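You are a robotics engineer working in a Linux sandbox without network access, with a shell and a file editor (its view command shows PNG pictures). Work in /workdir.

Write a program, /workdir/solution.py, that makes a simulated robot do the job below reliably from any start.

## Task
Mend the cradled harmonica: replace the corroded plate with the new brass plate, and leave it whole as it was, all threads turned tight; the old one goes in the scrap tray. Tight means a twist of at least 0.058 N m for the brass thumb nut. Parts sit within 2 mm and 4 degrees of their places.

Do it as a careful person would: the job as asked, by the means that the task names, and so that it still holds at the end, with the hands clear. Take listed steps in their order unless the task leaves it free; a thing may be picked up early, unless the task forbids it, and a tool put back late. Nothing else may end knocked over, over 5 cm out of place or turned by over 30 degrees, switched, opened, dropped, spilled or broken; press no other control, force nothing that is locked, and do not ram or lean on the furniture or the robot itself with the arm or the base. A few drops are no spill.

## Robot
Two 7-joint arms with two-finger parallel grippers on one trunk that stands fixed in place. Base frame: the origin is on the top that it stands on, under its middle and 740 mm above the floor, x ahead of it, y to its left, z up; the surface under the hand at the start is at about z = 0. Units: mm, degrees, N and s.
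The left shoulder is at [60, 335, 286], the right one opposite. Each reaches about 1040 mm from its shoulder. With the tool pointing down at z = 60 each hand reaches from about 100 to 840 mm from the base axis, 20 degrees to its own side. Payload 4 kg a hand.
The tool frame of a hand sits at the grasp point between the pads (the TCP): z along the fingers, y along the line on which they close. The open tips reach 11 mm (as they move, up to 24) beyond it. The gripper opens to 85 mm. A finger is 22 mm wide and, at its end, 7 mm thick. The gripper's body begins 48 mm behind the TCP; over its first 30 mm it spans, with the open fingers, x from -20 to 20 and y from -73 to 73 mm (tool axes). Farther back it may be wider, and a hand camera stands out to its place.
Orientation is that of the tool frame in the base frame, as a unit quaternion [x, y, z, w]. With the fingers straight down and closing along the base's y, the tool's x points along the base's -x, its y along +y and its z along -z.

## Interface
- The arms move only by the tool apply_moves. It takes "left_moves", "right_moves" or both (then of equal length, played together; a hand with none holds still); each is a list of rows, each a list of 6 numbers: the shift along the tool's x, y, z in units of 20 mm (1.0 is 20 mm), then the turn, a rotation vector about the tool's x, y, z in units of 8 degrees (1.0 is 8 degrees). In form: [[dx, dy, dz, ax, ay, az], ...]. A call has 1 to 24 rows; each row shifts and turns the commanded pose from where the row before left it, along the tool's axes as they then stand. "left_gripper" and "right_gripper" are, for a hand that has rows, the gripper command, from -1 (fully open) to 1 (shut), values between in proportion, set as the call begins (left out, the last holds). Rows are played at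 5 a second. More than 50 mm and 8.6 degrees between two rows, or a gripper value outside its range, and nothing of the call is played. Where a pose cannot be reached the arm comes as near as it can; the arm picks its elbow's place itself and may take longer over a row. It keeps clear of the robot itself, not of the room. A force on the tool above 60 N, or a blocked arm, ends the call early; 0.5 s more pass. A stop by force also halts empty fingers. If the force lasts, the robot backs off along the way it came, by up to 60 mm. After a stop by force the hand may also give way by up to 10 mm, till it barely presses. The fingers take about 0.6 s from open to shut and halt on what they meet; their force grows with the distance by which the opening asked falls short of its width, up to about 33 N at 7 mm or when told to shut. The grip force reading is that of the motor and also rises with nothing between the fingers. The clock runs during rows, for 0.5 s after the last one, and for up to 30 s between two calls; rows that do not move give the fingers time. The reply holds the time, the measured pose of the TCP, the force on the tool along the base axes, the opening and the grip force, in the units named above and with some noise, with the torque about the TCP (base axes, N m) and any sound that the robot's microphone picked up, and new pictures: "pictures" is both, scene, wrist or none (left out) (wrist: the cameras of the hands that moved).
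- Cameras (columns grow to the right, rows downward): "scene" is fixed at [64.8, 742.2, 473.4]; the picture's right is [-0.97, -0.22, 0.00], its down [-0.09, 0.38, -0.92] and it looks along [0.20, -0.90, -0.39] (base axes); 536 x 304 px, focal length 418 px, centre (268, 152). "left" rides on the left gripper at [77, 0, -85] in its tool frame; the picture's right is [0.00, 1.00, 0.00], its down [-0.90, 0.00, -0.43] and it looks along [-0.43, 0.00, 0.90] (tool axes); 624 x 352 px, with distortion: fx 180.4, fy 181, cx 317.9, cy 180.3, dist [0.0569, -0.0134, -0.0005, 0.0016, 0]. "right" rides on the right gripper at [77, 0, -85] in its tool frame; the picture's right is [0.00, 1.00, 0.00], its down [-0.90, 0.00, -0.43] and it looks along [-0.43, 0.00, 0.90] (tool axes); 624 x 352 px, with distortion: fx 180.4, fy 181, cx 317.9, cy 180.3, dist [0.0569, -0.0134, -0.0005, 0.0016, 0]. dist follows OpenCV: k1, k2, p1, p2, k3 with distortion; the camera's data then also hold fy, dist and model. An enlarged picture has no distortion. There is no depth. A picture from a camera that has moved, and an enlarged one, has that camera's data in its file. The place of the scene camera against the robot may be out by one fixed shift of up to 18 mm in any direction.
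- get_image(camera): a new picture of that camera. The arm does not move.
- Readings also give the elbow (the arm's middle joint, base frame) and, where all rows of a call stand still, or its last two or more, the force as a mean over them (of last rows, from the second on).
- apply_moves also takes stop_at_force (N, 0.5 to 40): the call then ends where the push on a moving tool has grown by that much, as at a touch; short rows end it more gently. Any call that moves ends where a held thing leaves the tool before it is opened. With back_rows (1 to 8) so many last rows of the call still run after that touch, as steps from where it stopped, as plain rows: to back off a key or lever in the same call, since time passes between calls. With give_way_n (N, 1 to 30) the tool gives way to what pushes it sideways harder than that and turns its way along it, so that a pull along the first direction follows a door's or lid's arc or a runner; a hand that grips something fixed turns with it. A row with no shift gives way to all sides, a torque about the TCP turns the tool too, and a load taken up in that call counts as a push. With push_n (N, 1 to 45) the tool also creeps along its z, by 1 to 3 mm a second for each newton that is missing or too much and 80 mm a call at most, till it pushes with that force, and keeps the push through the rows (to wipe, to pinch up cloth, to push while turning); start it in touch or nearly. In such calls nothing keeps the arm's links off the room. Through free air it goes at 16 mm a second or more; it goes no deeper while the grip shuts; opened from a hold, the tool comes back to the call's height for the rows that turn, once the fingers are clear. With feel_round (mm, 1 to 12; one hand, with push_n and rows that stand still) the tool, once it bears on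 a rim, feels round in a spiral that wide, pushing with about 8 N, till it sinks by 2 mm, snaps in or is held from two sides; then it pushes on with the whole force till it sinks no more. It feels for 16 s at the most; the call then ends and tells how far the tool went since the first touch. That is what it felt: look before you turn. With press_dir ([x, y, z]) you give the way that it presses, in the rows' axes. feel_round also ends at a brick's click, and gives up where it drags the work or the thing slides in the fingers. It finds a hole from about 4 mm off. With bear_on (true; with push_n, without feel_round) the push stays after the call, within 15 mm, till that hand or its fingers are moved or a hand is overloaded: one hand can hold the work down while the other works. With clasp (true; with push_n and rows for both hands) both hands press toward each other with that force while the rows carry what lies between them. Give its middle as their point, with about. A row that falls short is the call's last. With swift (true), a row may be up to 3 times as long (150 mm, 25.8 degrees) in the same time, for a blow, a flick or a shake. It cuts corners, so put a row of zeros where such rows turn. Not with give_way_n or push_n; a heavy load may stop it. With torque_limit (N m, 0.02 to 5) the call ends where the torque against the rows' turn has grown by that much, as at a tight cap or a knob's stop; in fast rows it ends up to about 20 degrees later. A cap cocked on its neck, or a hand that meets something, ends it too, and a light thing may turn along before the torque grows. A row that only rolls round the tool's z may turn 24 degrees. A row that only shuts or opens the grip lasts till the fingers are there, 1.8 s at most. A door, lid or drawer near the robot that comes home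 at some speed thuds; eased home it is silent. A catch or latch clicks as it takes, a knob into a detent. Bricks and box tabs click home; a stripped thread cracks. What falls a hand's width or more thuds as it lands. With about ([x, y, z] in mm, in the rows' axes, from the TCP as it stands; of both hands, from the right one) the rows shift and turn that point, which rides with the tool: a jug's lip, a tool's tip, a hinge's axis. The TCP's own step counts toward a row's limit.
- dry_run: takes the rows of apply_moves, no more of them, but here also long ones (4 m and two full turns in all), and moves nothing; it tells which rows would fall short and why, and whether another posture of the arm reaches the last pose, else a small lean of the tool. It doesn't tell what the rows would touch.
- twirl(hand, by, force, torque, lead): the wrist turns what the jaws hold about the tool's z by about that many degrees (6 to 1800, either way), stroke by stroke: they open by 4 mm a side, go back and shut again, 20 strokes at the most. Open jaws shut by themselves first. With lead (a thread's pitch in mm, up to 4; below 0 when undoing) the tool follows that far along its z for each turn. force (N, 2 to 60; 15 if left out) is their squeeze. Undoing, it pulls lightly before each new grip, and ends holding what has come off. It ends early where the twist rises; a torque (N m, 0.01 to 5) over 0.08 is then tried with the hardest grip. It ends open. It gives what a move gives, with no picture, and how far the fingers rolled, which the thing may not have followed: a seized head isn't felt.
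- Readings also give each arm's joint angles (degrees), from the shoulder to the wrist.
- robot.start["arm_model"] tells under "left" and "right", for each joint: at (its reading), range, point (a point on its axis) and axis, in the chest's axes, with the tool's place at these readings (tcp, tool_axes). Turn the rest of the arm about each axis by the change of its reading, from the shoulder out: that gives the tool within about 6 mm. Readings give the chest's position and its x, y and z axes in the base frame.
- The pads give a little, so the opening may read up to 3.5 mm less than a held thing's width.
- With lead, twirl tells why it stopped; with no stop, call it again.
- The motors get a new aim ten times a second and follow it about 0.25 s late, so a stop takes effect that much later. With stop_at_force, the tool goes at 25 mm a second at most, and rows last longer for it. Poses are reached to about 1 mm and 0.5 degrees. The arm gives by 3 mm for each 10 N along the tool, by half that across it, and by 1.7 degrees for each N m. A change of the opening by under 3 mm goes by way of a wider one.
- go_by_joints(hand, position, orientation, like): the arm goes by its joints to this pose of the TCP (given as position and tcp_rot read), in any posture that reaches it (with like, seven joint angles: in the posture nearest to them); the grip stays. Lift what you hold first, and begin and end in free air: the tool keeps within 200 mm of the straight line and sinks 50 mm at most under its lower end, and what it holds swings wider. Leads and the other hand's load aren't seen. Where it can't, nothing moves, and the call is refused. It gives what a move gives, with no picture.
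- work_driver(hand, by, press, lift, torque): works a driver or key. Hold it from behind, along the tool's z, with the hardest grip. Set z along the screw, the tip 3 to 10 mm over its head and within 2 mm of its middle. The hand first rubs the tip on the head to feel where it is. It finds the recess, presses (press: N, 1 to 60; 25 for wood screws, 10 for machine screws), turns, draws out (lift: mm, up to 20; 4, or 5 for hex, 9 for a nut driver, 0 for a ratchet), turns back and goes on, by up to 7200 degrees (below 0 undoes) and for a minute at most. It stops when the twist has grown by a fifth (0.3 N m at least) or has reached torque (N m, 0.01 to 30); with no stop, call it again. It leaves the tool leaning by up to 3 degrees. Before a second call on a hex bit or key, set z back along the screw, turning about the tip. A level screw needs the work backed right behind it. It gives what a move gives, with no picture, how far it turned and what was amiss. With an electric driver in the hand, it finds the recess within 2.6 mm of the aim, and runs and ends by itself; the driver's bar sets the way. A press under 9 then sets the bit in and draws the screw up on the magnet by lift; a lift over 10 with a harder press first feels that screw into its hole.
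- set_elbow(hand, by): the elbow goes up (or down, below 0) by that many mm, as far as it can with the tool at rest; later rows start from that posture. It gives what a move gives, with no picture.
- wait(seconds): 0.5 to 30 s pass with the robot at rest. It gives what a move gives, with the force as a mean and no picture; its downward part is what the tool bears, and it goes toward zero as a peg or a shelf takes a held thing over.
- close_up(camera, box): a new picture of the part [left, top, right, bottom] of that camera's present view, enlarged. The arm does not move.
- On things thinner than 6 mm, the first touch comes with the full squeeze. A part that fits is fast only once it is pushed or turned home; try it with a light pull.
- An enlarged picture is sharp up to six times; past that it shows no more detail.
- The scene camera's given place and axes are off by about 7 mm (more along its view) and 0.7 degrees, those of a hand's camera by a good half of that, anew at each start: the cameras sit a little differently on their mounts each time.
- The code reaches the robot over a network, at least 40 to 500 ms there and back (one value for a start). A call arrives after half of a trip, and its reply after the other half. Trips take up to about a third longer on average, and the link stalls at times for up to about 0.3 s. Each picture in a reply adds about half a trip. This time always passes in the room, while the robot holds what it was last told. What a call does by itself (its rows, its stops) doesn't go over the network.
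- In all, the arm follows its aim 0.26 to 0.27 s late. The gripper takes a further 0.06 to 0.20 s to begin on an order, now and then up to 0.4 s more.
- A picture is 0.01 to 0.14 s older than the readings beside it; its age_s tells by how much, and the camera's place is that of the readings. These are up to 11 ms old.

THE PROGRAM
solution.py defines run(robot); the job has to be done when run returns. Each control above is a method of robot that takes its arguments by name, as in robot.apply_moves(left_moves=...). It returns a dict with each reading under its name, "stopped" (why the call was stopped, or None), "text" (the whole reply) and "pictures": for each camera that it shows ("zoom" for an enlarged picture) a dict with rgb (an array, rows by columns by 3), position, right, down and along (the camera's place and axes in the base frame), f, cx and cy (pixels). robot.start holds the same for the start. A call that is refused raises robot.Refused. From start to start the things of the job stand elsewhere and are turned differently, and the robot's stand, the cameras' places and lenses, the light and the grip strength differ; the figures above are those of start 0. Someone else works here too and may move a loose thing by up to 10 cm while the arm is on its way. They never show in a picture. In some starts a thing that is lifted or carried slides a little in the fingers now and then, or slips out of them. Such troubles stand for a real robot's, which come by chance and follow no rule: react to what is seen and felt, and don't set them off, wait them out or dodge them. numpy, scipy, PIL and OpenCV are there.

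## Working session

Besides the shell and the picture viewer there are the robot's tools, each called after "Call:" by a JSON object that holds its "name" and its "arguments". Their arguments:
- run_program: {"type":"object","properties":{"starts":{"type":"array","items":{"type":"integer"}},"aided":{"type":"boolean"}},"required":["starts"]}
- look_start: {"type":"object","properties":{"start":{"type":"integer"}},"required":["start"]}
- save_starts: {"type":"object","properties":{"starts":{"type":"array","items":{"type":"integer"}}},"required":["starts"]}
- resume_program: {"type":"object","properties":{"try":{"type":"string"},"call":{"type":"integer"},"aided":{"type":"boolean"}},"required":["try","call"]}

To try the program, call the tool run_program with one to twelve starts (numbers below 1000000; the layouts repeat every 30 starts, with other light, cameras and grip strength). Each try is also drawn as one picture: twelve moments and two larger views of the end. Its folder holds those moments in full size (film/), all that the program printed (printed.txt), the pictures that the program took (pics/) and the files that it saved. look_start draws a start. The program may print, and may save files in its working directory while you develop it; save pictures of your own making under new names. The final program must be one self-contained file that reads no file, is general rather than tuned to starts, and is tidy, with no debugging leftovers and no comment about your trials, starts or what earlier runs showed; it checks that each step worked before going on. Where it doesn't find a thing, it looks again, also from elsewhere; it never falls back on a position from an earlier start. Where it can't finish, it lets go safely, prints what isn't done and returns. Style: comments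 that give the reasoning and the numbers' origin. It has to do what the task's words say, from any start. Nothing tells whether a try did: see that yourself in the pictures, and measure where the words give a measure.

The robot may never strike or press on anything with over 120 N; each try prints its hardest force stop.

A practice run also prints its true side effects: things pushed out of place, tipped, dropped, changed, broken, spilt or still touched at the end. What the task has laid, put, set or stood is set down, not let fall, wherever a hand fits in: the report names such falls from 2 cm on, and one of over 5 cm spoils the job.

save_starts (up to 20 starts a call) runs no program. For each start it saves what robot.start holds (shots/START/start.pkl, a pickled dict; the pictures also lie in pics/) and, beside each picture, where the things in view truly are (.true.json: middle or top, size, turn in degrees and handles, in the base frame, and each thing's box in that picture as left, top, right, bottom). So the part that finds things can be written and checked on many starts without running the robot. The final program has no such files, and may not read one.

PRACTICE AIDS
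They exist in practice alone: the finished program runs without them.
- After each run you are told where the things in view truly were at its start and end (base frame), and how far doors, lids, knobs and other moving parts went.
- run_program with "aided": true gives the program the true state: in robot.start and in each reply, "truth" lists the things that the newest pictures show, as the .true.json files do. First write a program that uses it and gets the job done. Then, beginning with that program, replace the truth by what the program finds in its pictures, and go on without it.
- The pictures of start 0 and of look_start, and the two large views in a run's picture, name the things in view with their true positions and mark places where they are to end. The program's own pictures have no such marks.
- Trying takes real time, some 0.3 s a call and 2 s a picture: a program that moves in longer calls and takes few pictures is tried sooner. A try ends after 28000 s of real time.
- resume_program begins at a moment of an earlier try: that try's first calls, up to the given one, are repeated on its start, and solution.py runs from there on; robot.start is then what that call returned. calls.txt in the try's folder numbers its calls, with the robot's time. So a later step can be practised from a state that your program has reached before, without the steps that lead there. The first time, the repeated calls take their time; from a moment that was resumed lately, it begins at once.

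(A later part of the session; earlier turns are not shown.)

Call:
{"name": "run_program", "arguments": {"starts": [114,115,116,117,118,119,120,121,122,123,124,125]}}

```text
start 114: the program ran to its end; ended at 1188 s after 717 calls; force stops 0; side effects: none; picture: runs/063_start114/film.png
truly, at the start (base frame, mm): brass plate middle [212.0, -120.0, 18.0], turned -90.0 degrees; wooden comb middle [217.0, 95.0, 33.0], turned -90.0 degrees; silver plate middle [217.0, 95.0, 39.0], turned -90.0 degrees; top cover middle [217.0, 95.0, 43.0], turned -90.0 degrees; brass thumb nut middle [217.0, 168.0, 47.0], turned -90.0 degrees; brass thumb nut middle [217.0, 22.0, 47.0], turned -90.0 degrees; corroded plate middle [217.0, 95.0, 28.0], turned -90.0 degrees; harp scrap top [317.0, -115.0, 13.0], turned -90.0 degrees; harmonica leaflet middle [511.0, 144.0, 133.0], turned -84.0 degrees; red plug middle [459.0, 468.0, 6.0], turned -90.0 degrees; scrap tray middle [317.0, -115.0, 19.0], turned -90.0 degrees; red plug middle [459.0, 514.0, 6.0], turned -90.0 degrees; red patch lead middle [362.0, 492.0, 3.0]; repair board middle [262.0, 95.0, 13.0], turned -90.0 degrees; blue plug middle [459.0, -278.0, 6.0], turned -90.0 degrees; blue patch lead middle [362.0, -301.0, 3.0]
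truly, at the end (base frame, mm): brass plate middle [217.0, 95.0, 28.0], turned -90.0 degrees; wooden comb middle [216.0, 95.0, 33.0], turned -90.0 degrees; silver plate middle [217.0, 95.0, 39.0], turned -90.0 degrees; top cover middle [217.0, 95.0, 43.0], turned -90.0 degrees; brass thumb nut middle [217.0, 168.0, 47.0], turned -88.0 degrees; brass thumb nut middle [217.0, 22.0, 47.0], turned -133.0 degrees; corroded plate middle [314.0, -119.0, 14.0], turned -90.0 degrees; harp scrap top [316.0, -116.0, 13.0], turned -90.0 degrees; scrap tray middle [316.0, -116.0, 19.0], turned -90.0 degrees; blue patch lead middle [362.0, -301.0, 3.0]; blue plug middle [459.0, -278.0, 6.0], turned -90.0 degrees; trackball ball middle [209.0, -309.0, 31.0], turned 72.0 degrees; red t-shirt middle [347.0, 683.0, 48.0]; lower cover middle [217.0, 95.0, 34.0], turned -90.0 degrees; repair board middle [261.0, 95.0, 13.0], turned -90.0 degrees; blue plug middle [459.0, -324.0, 6.0], turned -90.0 degrees
The harmonica is mended and the corroded plate is in the tray.

start 115: the program ran to its end; ended at 2210 s after 1094 calls; force stops 0; side effects: none; picture: runs/063_start115/film.png
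truly, at the start (base frame, mm): brass plate middle [212.0, -120.0, 18.0], turned -90.0 degrees; wooden comb middle [217.0, 95.0, 33.0], turned -90.0 degrees; silver plate middle [217.0, 95.0, 39.0], turned -90.0 degrees; top cover middle [217.0, 95.0, 43.0], turned -90.0 degrees; brass thumb nut middle [217.0, 168.0, 47.0], turned -90.0 degrees; brass thumb nut middle [217.0, 22.0, 47.0], turned -90.0 degrees; corroded plate middle [217.0, 95.0, 28.0], turned -90.0 degrees; harp scrap top [317.0, -115.0, 13.0], turned -90.0 degrees; harmonica leaflet middle [493.0, -14.0, 133.0], turned -89.0 degrees; red plug middle [459.0, 469.0, 6.0], turned -90.0 degrees; scrap tray middle [317.0, -115.0, 19.0], turned -90.0 degrees; red plug middle [459.0, 514.0, 6.0], turned -90.0 degrees; red patch lead middle [362.0, 492.0, 3.0]; repair board middle [262.0, 95.0, 13.0], turned -90.0 degrees; blue plug middle [459.0, -278.0, 6.0], turned -90.0 degrees; blue patch lead middle [362.0, -301.0, 3.0]
truly, at the end (base frame, mm): brass plate middle [217.0, 95.0, 28.0], turned -90.0 degrees; wooden comb middle [218.0, 95.0, 33.0], turned -90.0 degrees; silver plate middle [217.0, 95.0, 39.0], turned -90.0 degrees; top cover middle [217.0, 95.0, 43.0], turned -90.0 degrees; brass thumb nut middle [217.0, 168.0, 47.0], turned -87.0 degrees; brass thumb nut middle [217.0, 22.0, 47.0], turned -92.0 degrees; corroded plate middle [326.0, -113.0, 14.0], turned -98.0 degrees; harp scrap top [336.0, -110.0, 13.0], turned -104.0 degrees; harmonica leaflet middle [493.0, -14.0, 133.0], turned -89.0 degrees; scrap tray middle [336.0, -110.0, 19.0], turned -104.0 degrees; blue plug middle [459.0, -278.0, 6.0], turned -90.0 degrees; blue patch lead middle [362.0, -301.0, 3.0]; red t-shirt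 middle [347.0, 683.0, 48.0]; trackball ball middle [211.0, -305.0, 31.0], turned 65.0 degrees; blue plug middle [459.0, -323.0, 6.0], turned -90.0 degrees; repair board middle [263.0, 96.0, 13.0], turned -90.0 degrees
corroded plate: it slipped out of the fingers
corroded plate: it slipped out of the fingers
The harmonica is mended and the corroded plate is in the tray.

start 116: the program ran to its end; ended at 1064 s after 569 calls; force stops 0; side effects: none; picture: runs/063_start116/film.png
truly, at the start (base frame, mm): wooden comb middle [217.0, 95.0, 33.0], turned -90.0 degrees; silver plate middle [217.0, 95.0, 39.0], turned -90.0 degrees; top cover middle [217.0, 95.0, 43.0], turned -90.0 degrees; brass thumb nut middle [217.0, 168.0, 47.0], turned -90.0 degrees; corroded plate middle [217.0, 95.0, 28.0], turned -90.0 degrees; harp scrap top [317.0, -115.0, 13.0], turned -90.0 degrees; harmonica leaflet middle [487.0, -25.0, 133.0], turned -92.0 degrees; scrap tray middle [317.0, -115.0, 19.0], turned -90.0 degrees; blue plug middle [459.0, -278.0, 6.0], turned -90.0 degrees; blue patch lead middle [362.0, -301.0, 3.0]; blue plug middle [459.0, -323.0, 6.0], turned -90.0 degrees; red plug middle [459.0, 469.0, 6.0], turned -90.0 degrees; red plug middle [459.0, 514.0, 6.0], turned -90.0 degrees; red patch lead middle [362.0, 492.0, 3.0]; repair board middle [262.0, 95.0, 13.0], turned -90.0 degrees; green t-shirt middle [319.0, -489.0, 50.0]
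truly, at the end (base frame, mm): brass plate middle [218.0, 95.0, 28.0], turned -90.0 degrees; wooden comb middle [218.0, 95.0, 33.0], turned -90.0 degrees; silver plate middle [218.0, 95.0, 39.0], turned -90.0 degrees; top cover middle [218.0, 95.0, 43.0], turned -90.0 degrees; brass thumb nut middle [218.0, 168.0, 47.0], turned -89.0 degrees; brass thumb nut middle [217.0, 22.0, 47.0], turned -88.0 degrees; corroded plate middle [314.0, -117.0, 14.0], turned -90.0 degrees; harp scrap top [316.0, -116.0, 13.0], turned -90.0 degrees; harmonica leaflet middle [487.0, -25.0, 133.0], turned -92.0 degrees; scrap tray middle [316.0, -116.0, 19.0], turned -90.0 degrees; blue patch lead middle [362.0, -301.0, 3.0]; blue plug middle [459.0, -278.0, 6.0], turned -90.0 degrees; trackball ball middle [191.0, -289.0, 31.0], turned 71.0 degrees; red t-shirt middle [347.0, 683.0, 48.0]; blue plug middle [459.0, -323.0, 6.0], turned -90.0 degrees; repair board middle [262.0, 95.0, 13.0], turned -90.0 degrees
The harmonica is mended and the corroded plate is in the tray.

start 117: the program ran to its end; ended at 1329 s after 710 calls; force stops 0; side effects: none; picture: runs/063_start117/film.png
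truly, at the start (base frame, mm): brass plate middle [212.0, -120.0, 18.0], turned -90.0 degrees; wooden comb middle [217.0, 95.0, 33.0], turned -90.0 degrees; silver plate middle [217.0, 95.0, 39.0], turned -90.0 degrees; top cover middle [217.0, 95.0, 43.0], turned -90.0 degrees; brass thumb nut middle [217.0, 168.0, 47.0], turned -90.0 degrees; brass thumb nut middle [217.0, 22.0, 47.0], turned -90.0 degrees; corroded plate middle [217.0, 95.0, 28.0], turned -90.0 degrees; harp scrap top [315.0, -99.0, 13.0], turned -105.0 degrees; scrap tray middle [315.0, -99.0, 19.0], turned -105.0 degrees; harmonica leaflet middle [495.0, 76.0, 133.0], turned -89.0 degrees; red plug middle [459.0, 469.0, 6.0], turned -90.0 degrees; red plug middle [459.0, 514.0, 6.0], turned -90.0 degrees; blue plug middle [459.0, -278.0, 6.0], turned -90.0 degrees; blue patch lead middle [362.0, -301.0, 3.0]; trackball ball middle [220.0, -313.0, 31.0], turned 90.0 degrees; red patch lead middle [362.0, 492.0, 3.0]
truly, at the end (base frame, mm): brass plate middle [217.0, 96.0, 28.0], turned -90.0 degrees; wooden comb middle [217.0, 96.0, 33.0], turned -90.0 degrees; silver plate middle [217.0, 96.0, 39.0], turned -90.0 degrees; top cover middle [217.0, 96.0, 43.0], turned -90.0 degrees; brass thumb nut middle [217.0, 169.0, 47.0], turned -87.0 degrees; brass thumb nut middle [218.0, 23.0, 47.0], turned -93.0 degrees; corroded plate middle [313.0, -101.0, 14.0], turned -105.0 degrees; harp scrap top [315.0, -99.0, 13.0], turned -105.0 degrees; scrap tray middle [315.0, -99.0, 19.0], turned -105.0 degrees; harmonica leaflet middle [495.0, 76.0, 133.0], turned -89.0 degrees; blue patch lead middle [362.0, -301.0, 3.0]; blue plug middle [459.0, -278.0, 6.0], turned -90.0 degrees; repair board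 middle [262.0, 95.0, 13.0], turned -90.0 degrees; lower cover middle [218.0, 96.0, 34.0], turned -90.0 degrees; red t-shirt middle [347.0, 683.0, 48.0]; trackball ball middle [220.0, -313.0, 31.0], turned 90.0 degrees
top cover: it slipped out of the fingers
The harmonica is mended and the corroded plate is in the tray.

start 118: the program ran to its end; ended at 1281 s after 630 calls; force stops 0; side effects: none; picture: runs/063_start118/film.png
truly, at the start (base frame, mm): brass plate middle [212.0, -70.0, 18.0], turned -90.0 degrees; wooden comb middle [217.0, 145.0, 33.0], turned -90.0 degrees; silver plate middle [217.0, 145.0, 39.0], turned -90.0 degrees; top cover middle [217.0, 145.0, 43.0], turned -90.0 degrees; brass thumb nut middle [217.0, 218.0, 47.0], turned -90.0 degrees; brass thumb nut middle [217.0, 72.0, 47.0], turned -90.0 degrees; corroded plate middle [217.0, 145.0, 28.0], turned -90.0 degrees; harp scrap top [317.0, -65.0, 13.0], turned -90.0 degrees; scrap tray middle [317.0, -65.0, 19.0], turned -90.0 degrees; harmonica leaflet middle [513.0, 195.0, 133.0], turned -83.0 degrees; repair board middle [262.0, 145.0, 13.0], turned -90.0 degrees; red plug middle [459.0, 519.0, 6.0], turned -90.0 degrees; red plug middle [459.0, 564.0, 6.0], turned -90.0 degrees; blue plug middle [459.0, -228.0, 6.0], turned -90.0 degrees; blue patch lead middle [362.0, -251.0, 3.0]; red patch lead middle [362.0, 542.0, 3.0]
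truly, at the end (base frame, mm): brass plate middle [218.0, 146.0, 28.0], turned -90.0 degrees; wooden comb middle [218.0, 145.0, 33.0], turned -90.0 degrees; silver plate middle [218.0, 145.0, 39.0], turned -90.0 degrees; top cover middle [218.0, 145.0, 43.0], turned -90.0 degrees; brass thumb nut middle [218.0, 218.0, 47.0], turned -91.0 degrees; brass thumb nut middle [218.0, 72.0, 47.0], turned -87.0 degrees; corroded plate middle [321.0, -66.0, 14.0], turned -89.0 degrees; harp scrap top [319.0, -64.0, 13.0], turned -90.0 degrees; scrap tray middle [319.0, -64.0, 19.0], turned -90.0 degrees; blue patch lead middle [362.0, -251.0, 3.0]; blue plug middle [459.0, -228.0, 6.0], turned -90.0 degrees; blue plug middle [459.0, -273.0, 6.0], turned -90.0 degrees; trackball ball middle [178.0, -249.0, 31.0], turned 64.0 degrees; repair board middle [262.0, 146.0, 13.0], turned -90.0 degrees; lower cover middle [218.0, 145.0, 34.0], turned -90.0 degrees; red t-shirt middle [347.0, 733.0, 48.0]
The harmonica is mended and the corroded plate is in the tray.

start 119: the program ran to its end; ended at 1545 s after 918 calls; force stops 0; side effects: none; picture: runs/063_start119/film.png
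truly, at the start (base frame, mm): brass plate middle [262.0, -120.0, 18.0], turned -90.0 degrees; wooden comb middle [267.0, 95.0, 33.0], turned -90.0 degrees; silver plate middle [267.0, 95.0, 39.0], turned -90.0 degrees; top cover middle [267.0, 95.0, 43.0], turned -90.0 degrees; brass thumb nut middle [267.0, 168.0, 47.0], turned -90.0 degrees; brass thumb nut middle [267.0, 22.0, 47.0], turned -90.0 degrees; corroded plate middle [267.0, 95.0, 28.0], turned -90.0 degrees; harp scrap top [360.0, -134.0, 13.0], turned 93.0 degrees; harmonica leaflet middle [566.0, 4.0, 133.0], turned -98.0 degrees; scrap tray middle [360.0, -134.0, 19.0], turned 93.0 degrees; blue plug middle [509.0, -278.0, 6.0], turned -90.0 degrees; blue patch lead middle [412.0, -301.0, 3.0]; red plug middle [509.0, 468.0, 6.0], turned -90.0 degrees; blue plug middle [509.0, -324.0, 6.0], turned -90.0 degrees; red patch lead middle [412.0, 492.0, 3.0]; trackball ball middle [268.0, -310.0, 31.0], turned 113.0 degrees
truly, at the end (base frame, mm): brass plate middle [267.0, 95.0, 28.0], turned -90.0 degrees; wooden comb middle [267.0, 95.0, 33.0], turned -90.0 degrees; silver plate middle [267.0, 95.0, 39.0], turned -90.0 degrees; top cover middle [267.0, 95.0, 43.0], turned -90.0 degrees; brass thumb nut middle [267.0, 168.0, 47.0], turned -93.0 degrees; brass thumb nut middle [267.0, 22.0, 47.0], turned -90.0 degrees; corroded plate middle [365.0, -135.0, 14.0], turned -88.0 degrees; harp scrap top [363.0, -133.0, 13.0], turned 92.0 degrees; scrap tray middle [363.0, -133.0, 19.0], turned 92.0 degrees; harmonica leaflet middle [566.0, 4.0, 133.0], turned -98.0 degrees; blue patch lead middle [412.0, -301.0, 3.0]; blue plug middle [509.0, -278.0, 6.0], turned -90.0 degrees; trackball ball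 middle [268.0, -310.0, 31.0], turned 113.0 degrees; small white dish middle [268.0, -310.0, 10.0], turned -67.0 degrees; blue plug middle [509.0, -324.0, 6.0], turned -90.0 degrees; red t-shirt middle [397.0, 683.0, 48.0]
The harmonica is mended and the corroded plate is in the tray.

start 120: the program ran to its end; ended at 1066 s after 587 calls; force stops 0; side effects: none; picture: runs/063_start120/film.png
truly, at the start (base frame, mm): brass plate middle [212.0, -120.0, 18.0], turned -90.0 degrees; wooden comb middle [217.0, 95.0, 33.0], turned -90.0 degrees; silver plate middle [217.0, 95.0, 39.0], turned -90.0 degrees; top cover middle [217.0, 95.0, 43.0], turned -90.0 degrees; brass thumb nut middle [217.0, 168.0, 47.0], turned -90.0 degrees; brass thumb nut middle [217.0, 22.0, 47.0], turned -90.0 degrees; corroded plate middle [217.0, 95.0, 28.0], turned -90.0 degrees; harp scrap top [317.0, -115.0, 13.0], turned -90.0 degrees; harmonica leaflet middle [505.0, 90.0, 133.0], turned -97.0 degrees; scrap tray middle [317.0, -115.0, 19.0], turned -90.0 degrees; blue plug middle [459.0, -278.0, 6.0], turned -90.0 degrees; repair board middle [262.0, 95.0, 13.0], turned -90.0 degrees; lower cover middle [217.0, 95.0, 34.0], turned -90.0 degrees; blue patch lead middle [362.0, -301.0, 3.0]; blue plug middle [459.0, -323.0, 6.0], turned -90.0 degrees; red plug middle [459.0, 469.0, 6.0], turned -90.0 degrees
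truly, at the end (base frame, mm): brass plate middle [216.0, 95.0, 28.0], turned -90.0 degrees; wooden comb middle [216.0, 94.0, 33.0], turned -90.0 degrees; silver plate middle [217.0, 94.0, 39.0], turned -90.0 degrees; top cover middle [217.0, 95.0, 43.0], turned -90.0 degrees; brass thumb nut middle [216.0, 168.0, 47.0], turned -90.0 degrees; brass thumb nut middle [217.0, 22.0, 47.0], turned -89.0 degrees; corroded plate middle [319.0, -115.0, 14.0], turned -91.0 degrees; harp scrap top [318.0, -115.0, 13.0], turned -90.0 degrees; scrap tray middle [318.0, -115.0, 19.0], turned -90.0 degrees; harmonica leaflet middle [505.0, 90.0, 133.0], turned -97.0 degrees; blue patch lead middle [362.0, -301.0, 3.0]; blue plug middle [459.0, -278.0, 6.0], turned -90.0 degrees; trackball ball middle [214.0, -299.0, 31.0], turned 101.0 degrees; red t-shirt middle [347.0, 683.0, 48.0]; small white dish middle [214.0, -299.0, 10.0], turned -79.0 degrees; blue plug middle [459.0, -323.0, 6.0], turned -90.0 degrees
The harmonica is mended and the corroded plate is in the tray.

start 121: the program ran to its end; ended at 1917 s after 1008 calls; force stops 0; side effects: none; picture: runs/063_start121/film.png
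truly, at the start (base frame, mm): brass plate middle [212.0, -120.0, 18.0], turned -90.0 degrees; wooden comb middle [217.0, 95.0, 33.0], turned -90.0 degrees; silver plate middle [217.0, 95.0, 39.0], turned -90.0 degrees; top cover middle [217.0, 95.0, 43.0], turned -90.0 degrees; brass thumb nut middle [217.0, 168.0, 47.0], turned -90.0 degrees; brass thumb nut middle [217.0, 22.0, 47.0], turned -90.0 degrees; corroded plate middle [217.0, 95.0, 28.0], turned -90.0 degrees; harp scrap top [308.0, -48.0, 13.0], turned 98.0 degrees; harmonica leaflet middle [482.0, 27.0, 133.0], turned -89.0 degrees; scrap tray middle [308.0, -48.0, 19.0], turned 98.0 degrees; red plug middle [459.0, 468.0, 6.0], turned -90.0 degrees; blue plug middle [459.0, -278.0, 6.0], turned -90.0 degrees; repair board middle [262.0, 95.0, 13.0], turned -90.0 degrees; red plug middle [459.0, 514.0, 6.0], turned -90.0 degrees; blue patch lead middle [362.0, -301.0, 3.0]; blue plug middle [459.0, -324.0, 6.0], turned -90.0 degrees
truly, at the end (base frame, mm): brass plate middle [217.0, 94.0, 28.0], turned -90.0 degrees; wooden comb middle [217.0, 94.0, 33.0], turned -90.0 degrees; silver plate middle [217.0, 94.0, 39.0], turned -90.0 degrees; top cover middle [217.0, 94.0, 43.0], turned -90.0 degrees; brass thumb nut middle [217.0, 167.0, 47.0], turned 138.0 degrees; brass thumb nut middle [218.0, 21.0, 47.0], turned -92.0 degrees; corroded plate middle [304.0, -49.0, 14.0], turned -82.0 degrees; harp scrap top [306.0, -49.0, 13.0], turned 98.0 degrees; harmonica leaflet middle [482.0, 27.0, 133.0], turned -89.0 degrees; scrap tray middle [306.0, -49.0, 19.0], turned 98.0 degrees; lower cover middle [217.0, 94.0, 34.0], turned -90.0 degrees; repair board middle [262.0, 94.0, 13.0], turned -90.0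 degrees; red t-shirt middle [347.0, 683.0, 48.0]; trackball ball middle [244.0, -289.0, 31.0], turned 88.0 degrees; white tub middle [325.0, 675.0, 43.0], turned -90.0 degrees; blue patch lead middle [362.0, -301.0, 3.0]
top cover: it slipped out of the fingers
corroded plate: it slipped out of the fingers
brass plate: it slipped out of the fingers
silver plate: the silver plate has slid in the fingers
top cover: it slipped out of the fingers
The harmonica is mended and the corroded plate is in the tray.

start 122: the program ran to its end; ended at 1273 s after 686 calls; force stops 0; side effects: none; picture: runs/063_start122/film.png
truly, at the start (base frame, mm): brass plate middle [262.0, -170.0, 18.0], turned -90.0 degrees; wooden comb middle [267.0, 45.0, 33.0], turned -90.0 degrees; silver plate middle [267.0, 45.0, 39.0], turned -90.0 degrees; top cover middle [267.0, 45.0, 43.0], turned -90.0 degrees; brass thumb nut middle [267.0, 118.0, 47.0], turned -90.0 degrees; brass thumb nut middle [267.0, -28.0, 47.0], turned -90.0 degrees; corroded plate middle [267.0, 45.0, 28.0], turned -90.0 degrees; harp scrap top [166.0, -181.0, 4.0], turned -96.0 degrees; harmonica leaflet middle [556.0, 17.0, 133.0], turned -97.0 degrees; repair board middle [312.0, 45.0, 13.0], turned -90.0 degrees; blue patch lead middle [412.0, -351.0, 3.0]; blue plug middle [509.0, -328.0, 6.0], turned -90.0 degrees; trackball ball middle [276.0, -366.0, 31.0], turned 95.0 degrees; blue plug middle [509.0, -373.0, 6.0], turned -90.0 degrees; small white dish middle [276.0, -366.0, 10.0], turned -85.0 degrees; scrap tray middle [166.0, -181.0, 10.0], turned -96.0 degrees
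truly, at the end (base frame, mm): brass plate middle [267.0, 45.0, 28.0], turned -90.0 degrees; wooden comb middle [268.0, 45.0, 33.0], turned -90.0 degrees; silver plate middle [268.0, 45.0, 39.0], turned -90.0 degrees; top cover middle [268.0, 45.0, 43.0], turned -90.0 degrees; brass thumb nut middle [267.0, 118.0, 47.0], turned -93.0 degrees; brass thumb nut middle [267.0, -28.0, 47.0], turned -89.0 degrees; corroded plate middle [165.0, -180.0, 5.0], turned -96.0 degrees; harp scrap top [166.0, -181.0, 4.0], turned -96.0 degrees; lower cover middle [267.0, 45.0, 34.0], turned -90.0 degrees; scrap tray middle [166.0, -181.0, 10.0], turned -96.0 degrees; repair board middle [313.0, 46.0, 13.0], turned -90.0 degrees; red t-shirt middle [397.0, 633.0, 48.0]; white tub middle [375.0, 625.0, 43.0], turned -90.0 degrees; trackball ball middle [276.0, -366.0, 31.0], turned 95.0 degrees; harmonica leaflet middle [556.0, 17.0, 133.0], turned -97.0 degrees; small white dish middle [276.0, -366.0, 10.0], turned -85.0 degrees
The harmonica is mended and the corroded plate is in the tray.

start 123: the program ran to its end; ended at 1175 s after 700 calls; force stops 0; side effects: none; picture: runs/063_start123/film.png
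truly, at the start (base frame, mm): brass plate middle [212.0, -120.0, 18.0], turned -90.0 degrees; wooden comb middle [217.0, 95.0, 33.0], turned -90.0 degrees; silver plate middle [217.0, 95.0, 39.0], turned -90.0 degrees; top cover middle [217.0, 95.0, 43.0], turned -90.0 degrees; brass thumb nut middle [217.0, 168.0, 47.0], turned -90.0 degrees; brass thumb nut middle [217.0, 22.0, 47.0], turned -90.0 degrees; corroded plate middle [217.0, 95.0, 28.0], turned -90.0 degrees; harp scrap top [317.0, -115.0, 13.0], turned -90.0 degrees; harmonica leaflet middle [514.0, 189.0, 133.0], turned -86.0 degrees; scrap tray middle [317.0, -115.0, 19.0], turned -90.0 degrees; red plug middle [459.0, 468.0, 6.0], turned -90.0 degrees; red plug middle [459.0, 514.0, 6.0], turned -90.0 degrees; red patch lead middle [362.0, 492.0, 3.0]; lower cover middle [217.0, 95.0, 34.0], turned -90.0 degrees; repair board middle [262.0, 95.0, 13.0], turned -90.0 degrees; blue plug middle [459.0, -278.0, 6.0], turned -90.0 degrees
truly, at the end (base frame, mm): brass plate middle [217.0, 95.0, 28.0], turned -90.0 degrees; wooden comb middle [217.0, 95.0, 33.0], turned -90.0 degrees; silver plate middle [217.0, 94.0, 39.0], turned -90.0 degrees; top cover middle [217.0, 94.0, 43.0], turned -90.0 degrees; brass thumb nut middle [216.0, 168.0, 47.0], turned -85.0 degrees; brass thumb nut middle [216.0, 22.0, 47.0], turned -101.0 degrees; corroded plate middle [313.0, -118.0, 14.0], turned -89.0 degrees; harp scrap top [314.0, -115.0, 13.0], turned -90.0 degrees; scrap tray middle [314.0, -115.0, 19.0], turned -90.0 degrees; blue patch lead middle [362.0, -301.0, 3.0]; trackball ball middle [209.0, -282.0, 31.0], turned 83.0 degrees; blue plug middle [459.0, -278.0, 6.0], turned -90.0 degrees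; small white dish middle [209.0, -282.0, 10.0], turned -97.0 degrees; red t-shirt middle [347.0, 683.0, 48.0]; blue plug middle [459.0, -324.0, 6.0], turned -90.0 degrees; repair board middle [261.0, 95.0, 13.0], turned -90.0 degrees
The harmonica is mended and the corroded plate is in the tray.

start 124: the program ran to its end; ended at 1424 s after 765 calls; force stops 0; side effects: none; picture: runs/063_start124/film.png
truly, at the start (base frame, mm): brass plate middle [212.0, -120.0, 18.0], turned -90.0 degrees; wooden comb middle [217.0, 95.0, 33.0], turned -90.0 degrees; silver plate middle [217.0, 95.0, 39.0], turned -90.0 degrees; top cover middle [217.0, 95.0, 43.0], turned -90.0 degrees; corroded plate middle [217.0, 95.0, 28.0], turned -90.0 degrees; harp scrap top [317.0, -115.0, 13.0], turned -90.0 degrees; harmonica leaflet middle [503.0, -17.0, 133.0], turned -87.0 degrees; red plug middle [459.0, 468.0, 6.0], turned -90.0 degrees; scrap tray middle [317.0, -115.0, 19.0], turned -90.0 degrees; red plug middle [459.0, 514.0, 6.0], turned -90.0 degrees; red patch lead middle [362.0, 492.0, 3.0]; blue plug middle [459.0, -278.0, 6.0], turned -90.0 degrees; repair board middle [262.0, 95.0, 13.0], turned -90.0 degrees; blue plug middle [459.0, -324.0, 6.0], turned -90.0 degrees; blue patch lead middle [362.0, -301.0, 3.0]; trackball ball middle [222.0, -296.0, 31.0], turned 90.0 degrees
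truly, at the end (base frame, mm): brass plate middle [217.0, 96.0, 28.0], turned -90.0 degrees; wooden comb middle [217.0, 96.0, 33.0], turned -90.0 degrees; silver plate middle [217.0, 96.0, 39.0], turned -90.0 degrees; top cover middle [217.0, 96.0, 43.0], turned -90.0 degrees; brass thumb nut middle [217.0, 168.0, 47.0], turned -69.0 degrees; brass thumb nut middle [217.0, 22.0, 47.0], turned -91.0 degrees; corroded plate middle [313.0, -119.0, 14.0], turned -91.0 degrees; harp scrap top [315.0, -115.0, 13.0], turned -90.0 degrees; scrap tray middle [315.0, -115.0, 19.0], turned -90.0 degrees; harmonica leaflet middle [503.0, -17.0, 133.0], turned -87.0 degrees; blue patch lead middle [362.0, -301.0, 3.0]; trackball ball middle [222.0, -296.0, 31.0], turned 90.0 degrees; blue plug middle [459.0, -278.0, 6.0], turned -90.0 degrees; small white dish middle [222.0, -296.0, 10.0], turned -90.0 degrees; red t-shirt middle [347.0, 683.0, 48.0]; blue plug middle [459.0, -324.0, 6.0], turned -90.0 degrees
top cover: the studs came up with the top cover
silver plate: the harmonica isn't where it was
The harmonica is mended and the corroded plate is in the tray.

start 125: the program ran to its end; ended at 1465 s after 841 calls; force stops 0; side effects: none; picture: runs/063_start125/film.png
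truly, at the start (base frame, mm): brass plate middle [262.0, -220.0, 18.0], turned -90.0 degrees; wooden comb middle [267.0, -5.0, 33.0], turned -90.0 degrees; silver plate middle [267.0, -5.0, 39.0], turned -90.0 degrees; top cover middle [267.0, -5.0, 43.0], turned -90.0 degrees; brass thumb nut middle [267.0, 68.0, 47.0], turned -90.0 degrees; brass thumb nut middle [267.0, -78.0, 47.0], turned -90.0 degrees; corroded plate middle [267.0, -5.0, 28.0], turned -90.0 degrees; harp scrap top [367.0, -215.0, 13.0], turned -90.0 degrees; harmonica leaflet middle [548.0, -74.0, 133.0], turned -88.0 degrees; scrap tray middle [367.0, -215.0, 19.0], turned -90.0 degrees; blue plug middle [509.0, -378.0, 6.0], turned -90.0 degrees; blue patch lead middle [412.0, -401.0, 3.0]; blue plug middle [509.0, -423.0, 6.0], turned -90.0 degrees; trackball ball middle [283.0, -398.0, 31.0], turned 93.0 degrees; small white dish middle [283.0, -398.0, 10.0], turned -87.0 degrees; repair board middle [312.0, -5.0, 13.0], turned -90.0 degrees
truly, at the end (base frame, mm): brass plate middle [267.0, -5.0, 28.0], turned -90.0 degrees; wooden comb middle [266.0, -5.0, 33.0], turned -90.0 degrees; silver plate middle [267.0, -5.0, 39.0], turned -90.0 degrees; top cover middle [266.0, -5.0, 43.0], turned -90.0 degrees; brass thumb nut middle [267.0, 68.0, 47.0], turned -83.0 degrees; brass thumb nut middle [267.0, -78.0, 47.0], turned -89.0 degrees; corroded plate middle [363.0, -216.0, 14.0], turned -90.0 degrees; harp scrap top [365.0, -215.0, 13.0], turned -90.0 degrees; scrap tray middle [365.0, -215.0, 19.0], turned -90.0 degrees; harmonica leaflet middle [548.0, -74.0, 133.0], turned -88.0 degrees; trackball ball middle [283.0, -398.0, 31.0], turned 93.0 degrees; blue patch lead middle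 [412.0, -401.0, 3.0]; blue plug middle [509.0, -378.0, 6.0], turned -90.0 degrees; red t-shirt middle [397.0, 583.0, 48.0]; small white dish middle [283.0, -398.0, 10.0], turned -87.0 degrees; repair board middle [312.0, -5.0, 13.0], turned -90.0 degrees
silver plate: it slipped out of the fingers
corroded plate: it slipped out of the fingers
The harmonica is mended and the corroded plate is in the tray.
```

```bash
cd /workdir && cmp solution.py final_v2.py && echo same && wc solution.py && ls runs | tail -15 && ls runs/063_start115 && cat runs/063_start115/printed.txt && cat runs/063_start124/printed.txt
```

```text
same
 1556 10337 80577 solution.py
062_start106
062_start109
062_start113
063_start114
063_start115
063_start116
063_start117
063_start118
063_start119
063_start120
063_start121
063_start122
063_start123
063_start124
063_start125
calls.txt
film
film.png
pics
printed.txt
solution.py
corroded plate: it slipped out of the fingers
corroded plate: it slipped out of the fingers
The harmonica is mended and the corroded plate is in the tray.
top cover: the studs came up with the top cover
silver plate: the harmonica isn't where it was
The harmonica is mended and the corroded plate is in the tray.
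```

```bash
cd /workdir && sed -n 1,420p solution.py
```

```text
"""Mends the cradled harmonica.

The harmonica is a stack on two studs: lower cover, corroded plate, comb, silver plate, top cover and two thumb
nuts. The stack is taken off down to the corroded plate, which goes into the scrap tray, and is built up again on
the brass plate, each part the same way up and the same way round as before.

The holes leave half a millimetre round the studs, which is less than the error of the camera or of the arm. So the
camera's mount is fitted first, studs and holes are measured with the same camera, and the last millimetres are done
by feel. The right hand does the work; the left one helps only to turn over a part that has fallen on its back.

Lengths are in mm and angles in degrees, in the base frame. A heading is the direction in the table's plane in which
the tool's x, and so the camera's side of the hand, points; for a long part it is the direction of its red dot.
"""
from collections import namedtuple
from contextlib import suppress
from functools import partial
from itertools import islice, product

import cv2
import numpy as np
from scipy.optimize import least_squares
from scipy.spatial.transform import Rotation as Rot

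# ---------------------------------------------------------------- the things

# Sizes and heights, measured on the things themselves. Where they stand is always found by looking.
BOARD = 9.0                 # the top of the repair board, which lies loose and slides at about 3 N
RAIL = 17.0                 # the top of the rails that the new plate lies on
LENGTH = 162.0              # of the plates, the comb and the cover
HALF_SPAN = 73.0            # from their middle to a hole, and from the harmonica's middle to a stud
HOLE = 2.55                 # the holes' radius
STUD_TIP = 47.5
STUD_RINGS = (1.0, 2.0)     # the radii of a stud's chamfered tip and of its shank
NUT_HEIGHT = 11.0
NUT_SEAT = 41.2             # a nut's foot when it bears on the cover
NUT_FREE = 45.4             # a nut's foot where the thread ends
NUT_RINGS = (2.25, 6.6)     # the radii of a nut's hole and of its barrel
BOSS_RING = (4.2,)          # the radius of the boss under the barrel
TRAY = (200.0, 70.0)

# seat:  the height of the part's underside in the whole harmonica.
# face:  the height of the holes' rims above the underside; top: that of the highest point.
# tips:  the height of the fingertips above the underside. They are chamfered by 2.5 mm, so they have to get below
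#        a thin plate to grip it, yet not so far that they take an equally wide part under it along.
# carry: the underside's height on the way: 5 mm over the studs, or more where the fingertips pass over them too.
Part = namedtuple("Part", "name width seat face top tips colour carry", defaults=[STUD_TIP + 5])
COVER = Part("top cover", 28, 40.2, 1.0, 5.8, 0.6, "metal")
SILVER = Part("silver plate", 30, 38.4, 1.8, 1.8, -3.8, "metal")
COMB = Part("comb", 28, 28.4, 10.0, 10.0, 2.5, "brown")
OLD = Part("corroded plate", 30, 26.6, 1.8, 1.8, -1.7, "olive", 57.0)
BRASS = Part("brass plate", 30, 26.6, 1.8, 1.8, -3.5, "brass", 57.0)
NUTS = [Part(f"{side} nut", 13.2, NUT_SEAT, NUT_HEIGHT, NUT_HEIGHT, 4.2, "brass") for side in ("left", "right")]

# centre: the middle of the underside. tipped: 180 for a part on its back, 90 for a nut on its side.
Place = namedtuple("Place", "centre heading pitch tipped", defaults=[0.0, 0])
# How a part lies in the hand: the TCP in the part's axes, and the tool's lean against the part.
Hold = namedtuple("Hold", "shift lean")


class Trouble(Exception):
    """A step didn't work."""


class Lost(Trouble):
    """The harmonica isn't where it was taken to be."""


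class Stopped(Trouble):
    """A move didn't get to its end."""


class Slipped(Trouble):
    """The hand no longer holds what it took."""


def along(heading):
    return np.array([np.cos(np.radians(heading)), np.sin(np.radians(heading)), 0.0])


def heading_of(vector):
    """Between -90 and 270: the wrist's range is centred on 90."""
    return (np.degrees(np.arctan2(vector[1], vector[0])) + 90) % 360 - 90


def at_height(point, z):
    return np.array([point[0], point[1], z], float)


def apart(a, b):
    """The distance in the table's plane."""
    return float(np.hypot(a[0] - b[0], a[1] - b[1]))


def frame(place):
    return Rot.from_euler("ZY", [place.heading, -place.pitch], degrees=True)


def holes_of(part, place):
    """The middles of the two holes, first the one at the red dot."""
    return place.centre + frame(place).apply([[HALF_SPAN, 0, part.face], [-HALF_SPAN, 0, part.face]])


def hides(place, points):
    """Whether a long part at this place lies over one of the points, or within about 12 mm of it."""
    return (np.abs(frame(place).inv().apply(points - place.centre))[:, :2] < [LENGTH / 2 + 12, 27]).all(1).any()


def toward(heading, other):
    """Of a line's two directions, the one nearer to the other heading."""
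    return heading_of(along(heading) * (1 if along(heading) @ along(other) >= 0 else -1))


# ---------------------------------------------------------------- seeing

class View:
    """One picture, with the camera's place corrected by the error of its mount."""

    def __init__(self, picture, mount, laden=False):
        self.picture, self.laden = picture, laden
        self.rgb = np.asarray(picture["rgb"], np.float32)
        self.lens = np.array([picture["f"], picture.get("fy", picture["f"])])
        self.centre = np.array([picture["cx"], picture["cy"]])
        self.dist = picture.get("dist", np.zeros(5))
        self.remount(mount)

    def remount(self, mount):
        """The mount's error is a shift and a rotation vector, both in the camera's axes."""
        axes = np.array([self.picture[k] for k in ("right", "down", "along")], float).T
        self.eye = np.array(self.picture["position"], float) + axes @ mount[:3]
        self.axes = axes @ Rot.from_rotvec(np.radians(mount[3:])).as_matrix()

    def slopes(self, points):
        q = (np.asarray(points, float) - self.eye) @ self.axes
        depth = np.maximum(q[..., 2], 1e-3)
        return np.clip(q[..., 0] / depth, -2, 2), np.clip(q[..., 1] / depth, -1.2, 1.2)

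    def pixels(self, points):
        x, y = self.slopes(points)
        k1, k2, p1, p2, k3 = self.dist
        r = x * x + y * y
        gain = 1 + r * (k1 + r * (k2 + r * k3))
        u = x * gain + 2 * p1 * x * y + p2 * (r + 2 * x * x)
        v = y * gain + 2 * p2 * x * y + p1 * (r + 2 * y * y)
        return np.stack([u, v], -1) * self.lens + self.centre

    def sample(self, points):
        """The colours at these points. A level grid of points gives a true-to-scale plan of what is that high."""
        uv = self.pixels(points).astype(np.float32)
        image = cv2.remap(self.rgb, uv[..., 0], uv[..., 1], cv2.INTER_CUBIC, borderMode=cv2.BORDER_REPLICATE)
        return np.maximum(image, 0)

    def shows(self, points):
        """Whether the points are in the picture, and clear of the fingers' wedge and of a held part's strip."""
        uv = self.pixels(points)
        x, y = self.slopes(points)
        fingers = (y > 0.12) & (np.abs(x) < 0.45 + 1.3 * (y - 0.12))
        load = self.laden & (np.abs(x) < 0.19) & (y > -0.62)
        return (uv > 0).all(-1) & (uv < np.array(self.rgb.shape[1::-1]) - 1).all(-1) & ~fingers & ~load

    def slide(self, point, z):
        """The point at another height on the same line of sight."""
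        return self.eye + (point - self.eye) * (z - self.eye[2]) / (point[2] - self.eye[2])


def level_grid(centre, half, res):
    steps = np.arange(-int(half / res), int(half / res) + 1) * res
    x, y = np.meshgrid(steps, steps)
    return np.asarray(centre, float) + np.stack([x, y, 0 * x], -1)


def colours(image):
    """Sorts pixels by the ratios of their channels, which shade and exposure hardly change.

    The limits lie between the materials' ratios. The kinds may overlap: each has only to stand out from the board.
    """
    r, g, b = np.moveaxis(np.log(image + 8), -1, 0)
    green, red = g - r > 0.1, g - r < -0.62
    brass = (b - g < -0.62) & ~red & ~green
    return {"green": green, "red": red, "brass": brass,
            "metal": ~green & (g - r > -0.25) & (b - g > -0.42),
            "brown": ~green & ~brass & (g - r > -0.75),
            "olive": ~red & (b - g < -0.4) & (g < np.log(130))}


def edge_field(image, blur, faint):
    """Edge directions as doubled angles, so that light on dark and dark on light count alike.

    Slopes well above faint all count as 1, so a glint weighs no more than a dull edge, and grain next to nothing.
    """
    level = cv2.GaussianBlur(np.log(image + 20), (0, 0), blur)
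    gx, gy = (cv2.Sobel(level, cv2.CV_32F, dx, 1 - dx, scale=1 / 8) for dx in (1, 0))
    power = (gx * gx + gy * gy).sum(-1) + faint ** 2
    return (gx * gx - gy * gy).sum(-1) / power, (2 * gx * gy).sum(-1) / power


def gather(image, points, weights):
    """For each pixel, the weighted mean of the image at these offsets from it."""
    half = np.ceil(np.abs(points).max(0)).astype(int) + 1
    kernel = np.zeros((2 * half[1] + 1, 2 * half[0] + 1), np.float32)
    at = np.round(points + half).astype(int)
    np.add.at(kernel, (at[:, 1], at[:, 0]), weights / len(points))
    return cv2.filter2D(image.astype(np.float32), -1, kernel, borderType=cv2.BORDER_CONSTANT)


def edge_match(field, points, normals):
    """For each pixel, how well (-1 to 1) the edges round it follow an outline."""
    return gather(field[0], points, np.cos(2 * normals)) + gather(field[1], points, np.sin(2 * normals))


FINE = 0.15  # mm a pixel: what a sixfold close-up resolves from 150 mm away
TURN = np.arange(72) * np.pi / 36
SPOKES = np.stack([np.cos(TURN), np.sin(TURN), 0 * TURN], -1)


def fit_ring(view, centre, radius):
    """The middle of the circle through the steepest place on each spoke, outliers weighted down."""
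    steps = np.arange(-0.65, 0.66, 0.04)
    rows = np.c_[SPOKES[:, :2], np.ones(len(TURN))]
    for _ in range(2):
        level = np.sqrt(view.sample(centre + SPOKES[:, None] * (radius + steps)[None, :, None]) + 5)
        level = cv2.GaussianBlur(level, (0, 0), 2, sigmaY=0.6)
        slope = np.linalg.norm(cv2.Sobel(level, -1, 1, 0), axis=-1)[:, 5:-5]
        found = steps[5:-5][slope.argmax(1)]
        trust = np.minimum(slope.max(1) / (np.median(slope.max(1)) + 1e-6), 1)
        fit = np.zeros(3)
        for width in (0.4, 0.25, 0.15, 0.1):
            weight = trust / (1 + ((found - rows @ fit) / width) ** 2)
            fit = np.linalg.lstsq(rows * weight[:, None], found * weight, rcond=None)[0]
        centre = centre + [fit[0], fit[1], 0]
    return centre


def ring_map(view, guess, radii, reach, margin):
    """A fine grid round the guess, its edges, and how well circles about each of its points fit."""
    grid = level_grid(guess, reach + margin, FINE)
    field = edge_field(view.sample(grid), 0.2 / FINE, 0.12 * FINE)
    score = np.mean([edge_match(field, SPOKES[:, :2] * r / FINE, TURN) for r in radii], 0)
    score[np.linalg.norm(grid - guess, axis=-1) > reach] = -1
    return grid, field, score


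def find_ring(radii, view, guesses, reach):
    """The middle of level, concentric circles near one of the guesses, or None. A clean circle scores 1, chance 0."""
    best, middle = 0.6, None
    for guess in guesses:
        grid, _, score = ring_map(view, guess, radii, reach, max(radii) + 1)
        if score.max() > best:
            best, middle = score.max(), grid[np.unravel_index(score.argmax(), score.shape)]
    return None if middle is None else fit_ring(view, middle, radii[0])


def find_hole(part, view, guesses, reach):
    """The middle of the hole in one end of the part near one of the guesses, or None.

    The red dot and the spots of rust are just as round, so the part's end has to fit as well:
    the hole lies on the middle line, 8 mm from the end. A circle alone scores 0.5, with the end 1.
    """
    t, end, flank = np.linspace(-0.85, 0.85, 20), LENGTH / 2 - HALF_SPAN, 0.5j * part.width
    turns = np.radians(np.arange(0, 360, 2))[:, None]
    rim = np.r_[end + t * flank, t * end + flank, t * end - flank] * np.exp(1j * turns) / FINE
    normals = 2 * (turns + np.repeat([0, np.pi / 2, np.pi / 2], len(t)))
    best, middle = 0.72, None
    for guess in guesses:
        grid, field, ring = ring_map(view, guess, [HOLE], reach, 18)
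        for at in peaks(grid, ring, 4, 3):
            on = (np.rint(at[0] + rim.imag).astype(int), np.rint(at[1] + rim.real).astype(int))
            if ring[at] > 0.5:
                ends = (field[0][on] * np.cos(normals) + field[1][on] * np.sin(normals)).mean(1)
                score = (ring[at] + ends.max()) / 2
                if score > best:
                    best, middle = score, grid[at]
    return None if middle is None else fit_ring(view, middle, HOLE)


def stud_shows(view, foot, length, heading):
    """Whether two upright edges, a stud's width apart, rise from within 2 mm of the foot, seen along the heading."""
    side, up = np.meshgrid(np.arange(-4, 4, FINE), np.arange(0, length, FINE))
    image = view.sample(foot + side[..., None] * along(heading + 90) + up[..., None] * [0, 0, 1])
    upright = edge_field(image, 0.2 / FINE, 0.12 * FINE)[0].mean(0)
    width = round(2 * STUD_RINGS[1] / FINE)
    # Clean edges give 1 and chance 0.
    return np.minimum(upright[:-width], upright[width:]).max() > 0.45


def crossing(first, a, second, b):
    """Where the lines of sight to a and b meet, or None if they pass more than 1 mm apart."""
    u, v = a - first.eye, b - second.eye
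    s, t = np.linalg.lstsq(np.c_[u, -v], second.eye - first.eye, rcond=None)[0]
    point = first.eye + s * u
    return point if np.linalg.norm(point - second.eye - t * v) < 1 else None


def redness(view, hole, outward):
    """How much redder than the rest the reddest 3 mm patch at this end of a part is, the hole left out."""
    a, b = np.meshgrid(np.arange(-22, 6, 0.5), np.arange(-12, 12, 0.5))
    points = hole + a[..., None] * along(outward) + b[..., None] * along(outward + 90)
    r, g, _ = np.moveaxis(np.log(view.sample(points) + 8), -1, 0)
    return float(cv2.blur((r - g - np.median(r - g)) * (np.hypot(a, b) > 4), (6, 6)).max())


def box_points(size, heading, step):
    """Points that fill a rectangle about the origin, and how far inside its edge each lies."""
    a, b = np.meshgrid(*[np.linspace(-s / 2, s / 2, int(s / step) + 1) for s in size])
    inset = np.minimum(size[0] / 2 - np.abs(a), size[1] / 2 - np.abs(b)).ravel()
    return np.outer(a, along(heading)[:2]) + np.outer(b, along(heading + 90)[:2]), inset


def outline(size, heading):
    """Points on a rectangle's sides, with their normals; the ends count as much as the flanks."""
    t = np.linspace(-0.45, 0.45, 30)
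    u, v = along(heading)[:2] * size[0], along(heading + 90)[:2] * size[1]
    points = [np.outer(t, u) + v / 2, np.outer(t, u) - v / 2, np.outer(t, v) + u / 2, np.outer(t, v) - u / 2]
    return np.vstack(points), np.radians(heading + np.repeat([90, 90, 0, 0], len(t)))


def score_boxes(view, near, reach, size, colour, headings, res):
    """For each point of a grid, the best heading of the rectangle there and its score (up to 1).

    The score is for the colour inside against that in a band round it, and for edges along the outline.
    What the picture doesn't show counts as undecided.
    """
    grid = level_grid(near, reach + size[0] / 2 + 12, res)
    image, seen = view.sample(grid), view.shows(grid)
    field = [part * seen for part in edge_field(image, 1.2, 0.03 * res)]
    match = np.where(seen, colours(image)[colour], 0.4)
    best, turn = np.full(seen.shape, -1.0), np.zeros(seen.shape)
    for heading in headings:
        points, inset = box_points(np.add(size, 16), heading, res)
        inside, outside = inset > 10, inset < 5
        contrast = inside / inside.mean() - outside / outside.mean()
        edge, normals = outline(size, heading)
        score = 0.6 * gather(match, points / res, contrast) + 0.4 * edge_match(field, edge / res, normals)
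        turn[score > best] = heading
        best = np.maximum(best, score)
    best[np.linalg.norm(grid - near, axis=-1) > reach] = -1
    return grid, turn, best


def peaks(grid, score, count, gap):
    """Indices of the highest scores, at least the gap apart."""
    score = score.copy()
    for _ in range(count):
        at = np.unravel_index(score.argmax(), score.shape)
        score[np.linalg.norm(grid - grid[at], axis=-1) < gap] = -np.inf
        yield at


def refine_box(view, guess, heights, size, colour, res=1.2):
    """The best fit of the rectangle within 9 mm and 4 degrees of the guess, as (score, place)."""
    fits = []
    for z in heights:
        grid, turn, score = score_boxes(view, view.slide(guess.centre, z), 9, size, colour,
                                        guess.heading + np.arange(-4, 5), res)
        at, = peaks(grid, score, 1, 0)
        fits.append((score[at], Place(grid[at], turn[at] % 180)))
    return max(fits, key=lambda fit: fit[0])


def find_boxes(view, near, reach, heights, size, colour, count):
    """The likeliest places of a level rectangle of this size and colour, as (score, place), best first."""
    grid, turn, score = score_boxes(view, at_height(near, np.mean(heights)), reach, size, colour,
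                                    np.arange(0, 180, 5), 3.0)
    found = [refine_box(view, Place(grid[at], turn[at]), heights, size, colour) for at in peaks(grid, score, count, 20)]
    return sorted(found, key=lambda fit: -fit[0])


def tray_is_at(view, tray):
    """Whether it is red 6 mm inside, and not red 6 mm outside, each side of the tray that is in sight."""
    for margin in (-12, 12):
        edge, _ = outline(np.add(TRAY, margin), tray.heading)
        points = (tray.centre + np.c_[edge, np.zeros(len(edge))]).reshape(4, -1, 3)
        seen = view.shows(points)
        wrong = (colours(view.sample(points))["red"] != (margin < 0)) & seen
        if (wrong.sum(1) > 0.3 * seen.sum(1) + 2).any():
            return False
    return True


def find_nuts(view, near, reach, count):
    """The likeliest places of a nut: a brass patch of its size with an edge all round."""
    res = 0.7
    grid = level_grid(near, reach + 15, res)
    image, seen = view.sample(grid), view.shows(grid)
    kinds = colours(image)
    match = (0.7 * kinds["brass"] + 0.3 * ~kinds["green"]) * seen
    field = [part * seen for part in edge_field(image, 1.2, 0.03 * res)]
    ring = SPOKES[:, :2] / res
    score = gather(match, ring * 4.5, 1.0) - gather(match, ring * 11, 1.0) + 0.5 * edge_match(field, ring * 7, TURN)
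    score[np.linalg.norm(grid - near, axis=-1) > reach] = -1
    return [grid[at] for at in peaks(grid, score, count, 12)]


def find_lying_nut(view, guess, reach):
    """The place of a nut that lies on its side on the board, heading the way its boss points, or None.

    From above it shows as a barrel of 8 by 14 mm with a boss of 3 by 8 mm.
    """
    res = 0.4
    grid = level_grid(view.slide(guess, BOARD + 7), reach + 14, res)
    kinds = colours(view.sample(grid))
    match = 0.5 * kinds["brass"] + 0.5 * ~kinds["green"]
    a, b = (axis.ravel() for axis in np.mgrid[-6.4:9.6:res, -9.2:9.3:res])
    inside = ((np.abs(a) < 4) & (np.abs(b) < 6.9)) | ((a > 0) & (a < 7.2) & (np.abs(b) < 4))
    contrast = inside / inside.mean() - ~inside / (~inside).mean()
    best, place = 0.72, None
    for heading in range(-90, 270, 5):
        score = gather(match, (np.outer(a, along(heading)) + np.outer(b, along(heading + 90)))[:, :2] / res, contrast)
        at, = peaks(grid, score, 1, 0)
        if score[at] > best:
            best, place = score[at], Place(at_height(grid[at], BOARD), heading, tipped=90)
    return place


class FreeRoom:
    """A map of the bare, green board, from which places to put things are handed out."""
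    RES = 1.5

    def __init__(self, view, centre):
        self.grid = level_grid(at_height(centre, BOARD), 250, self.RES)
        self.free = colours(view.sample(self.grid))["green"] & view.shows(self.grid)
```

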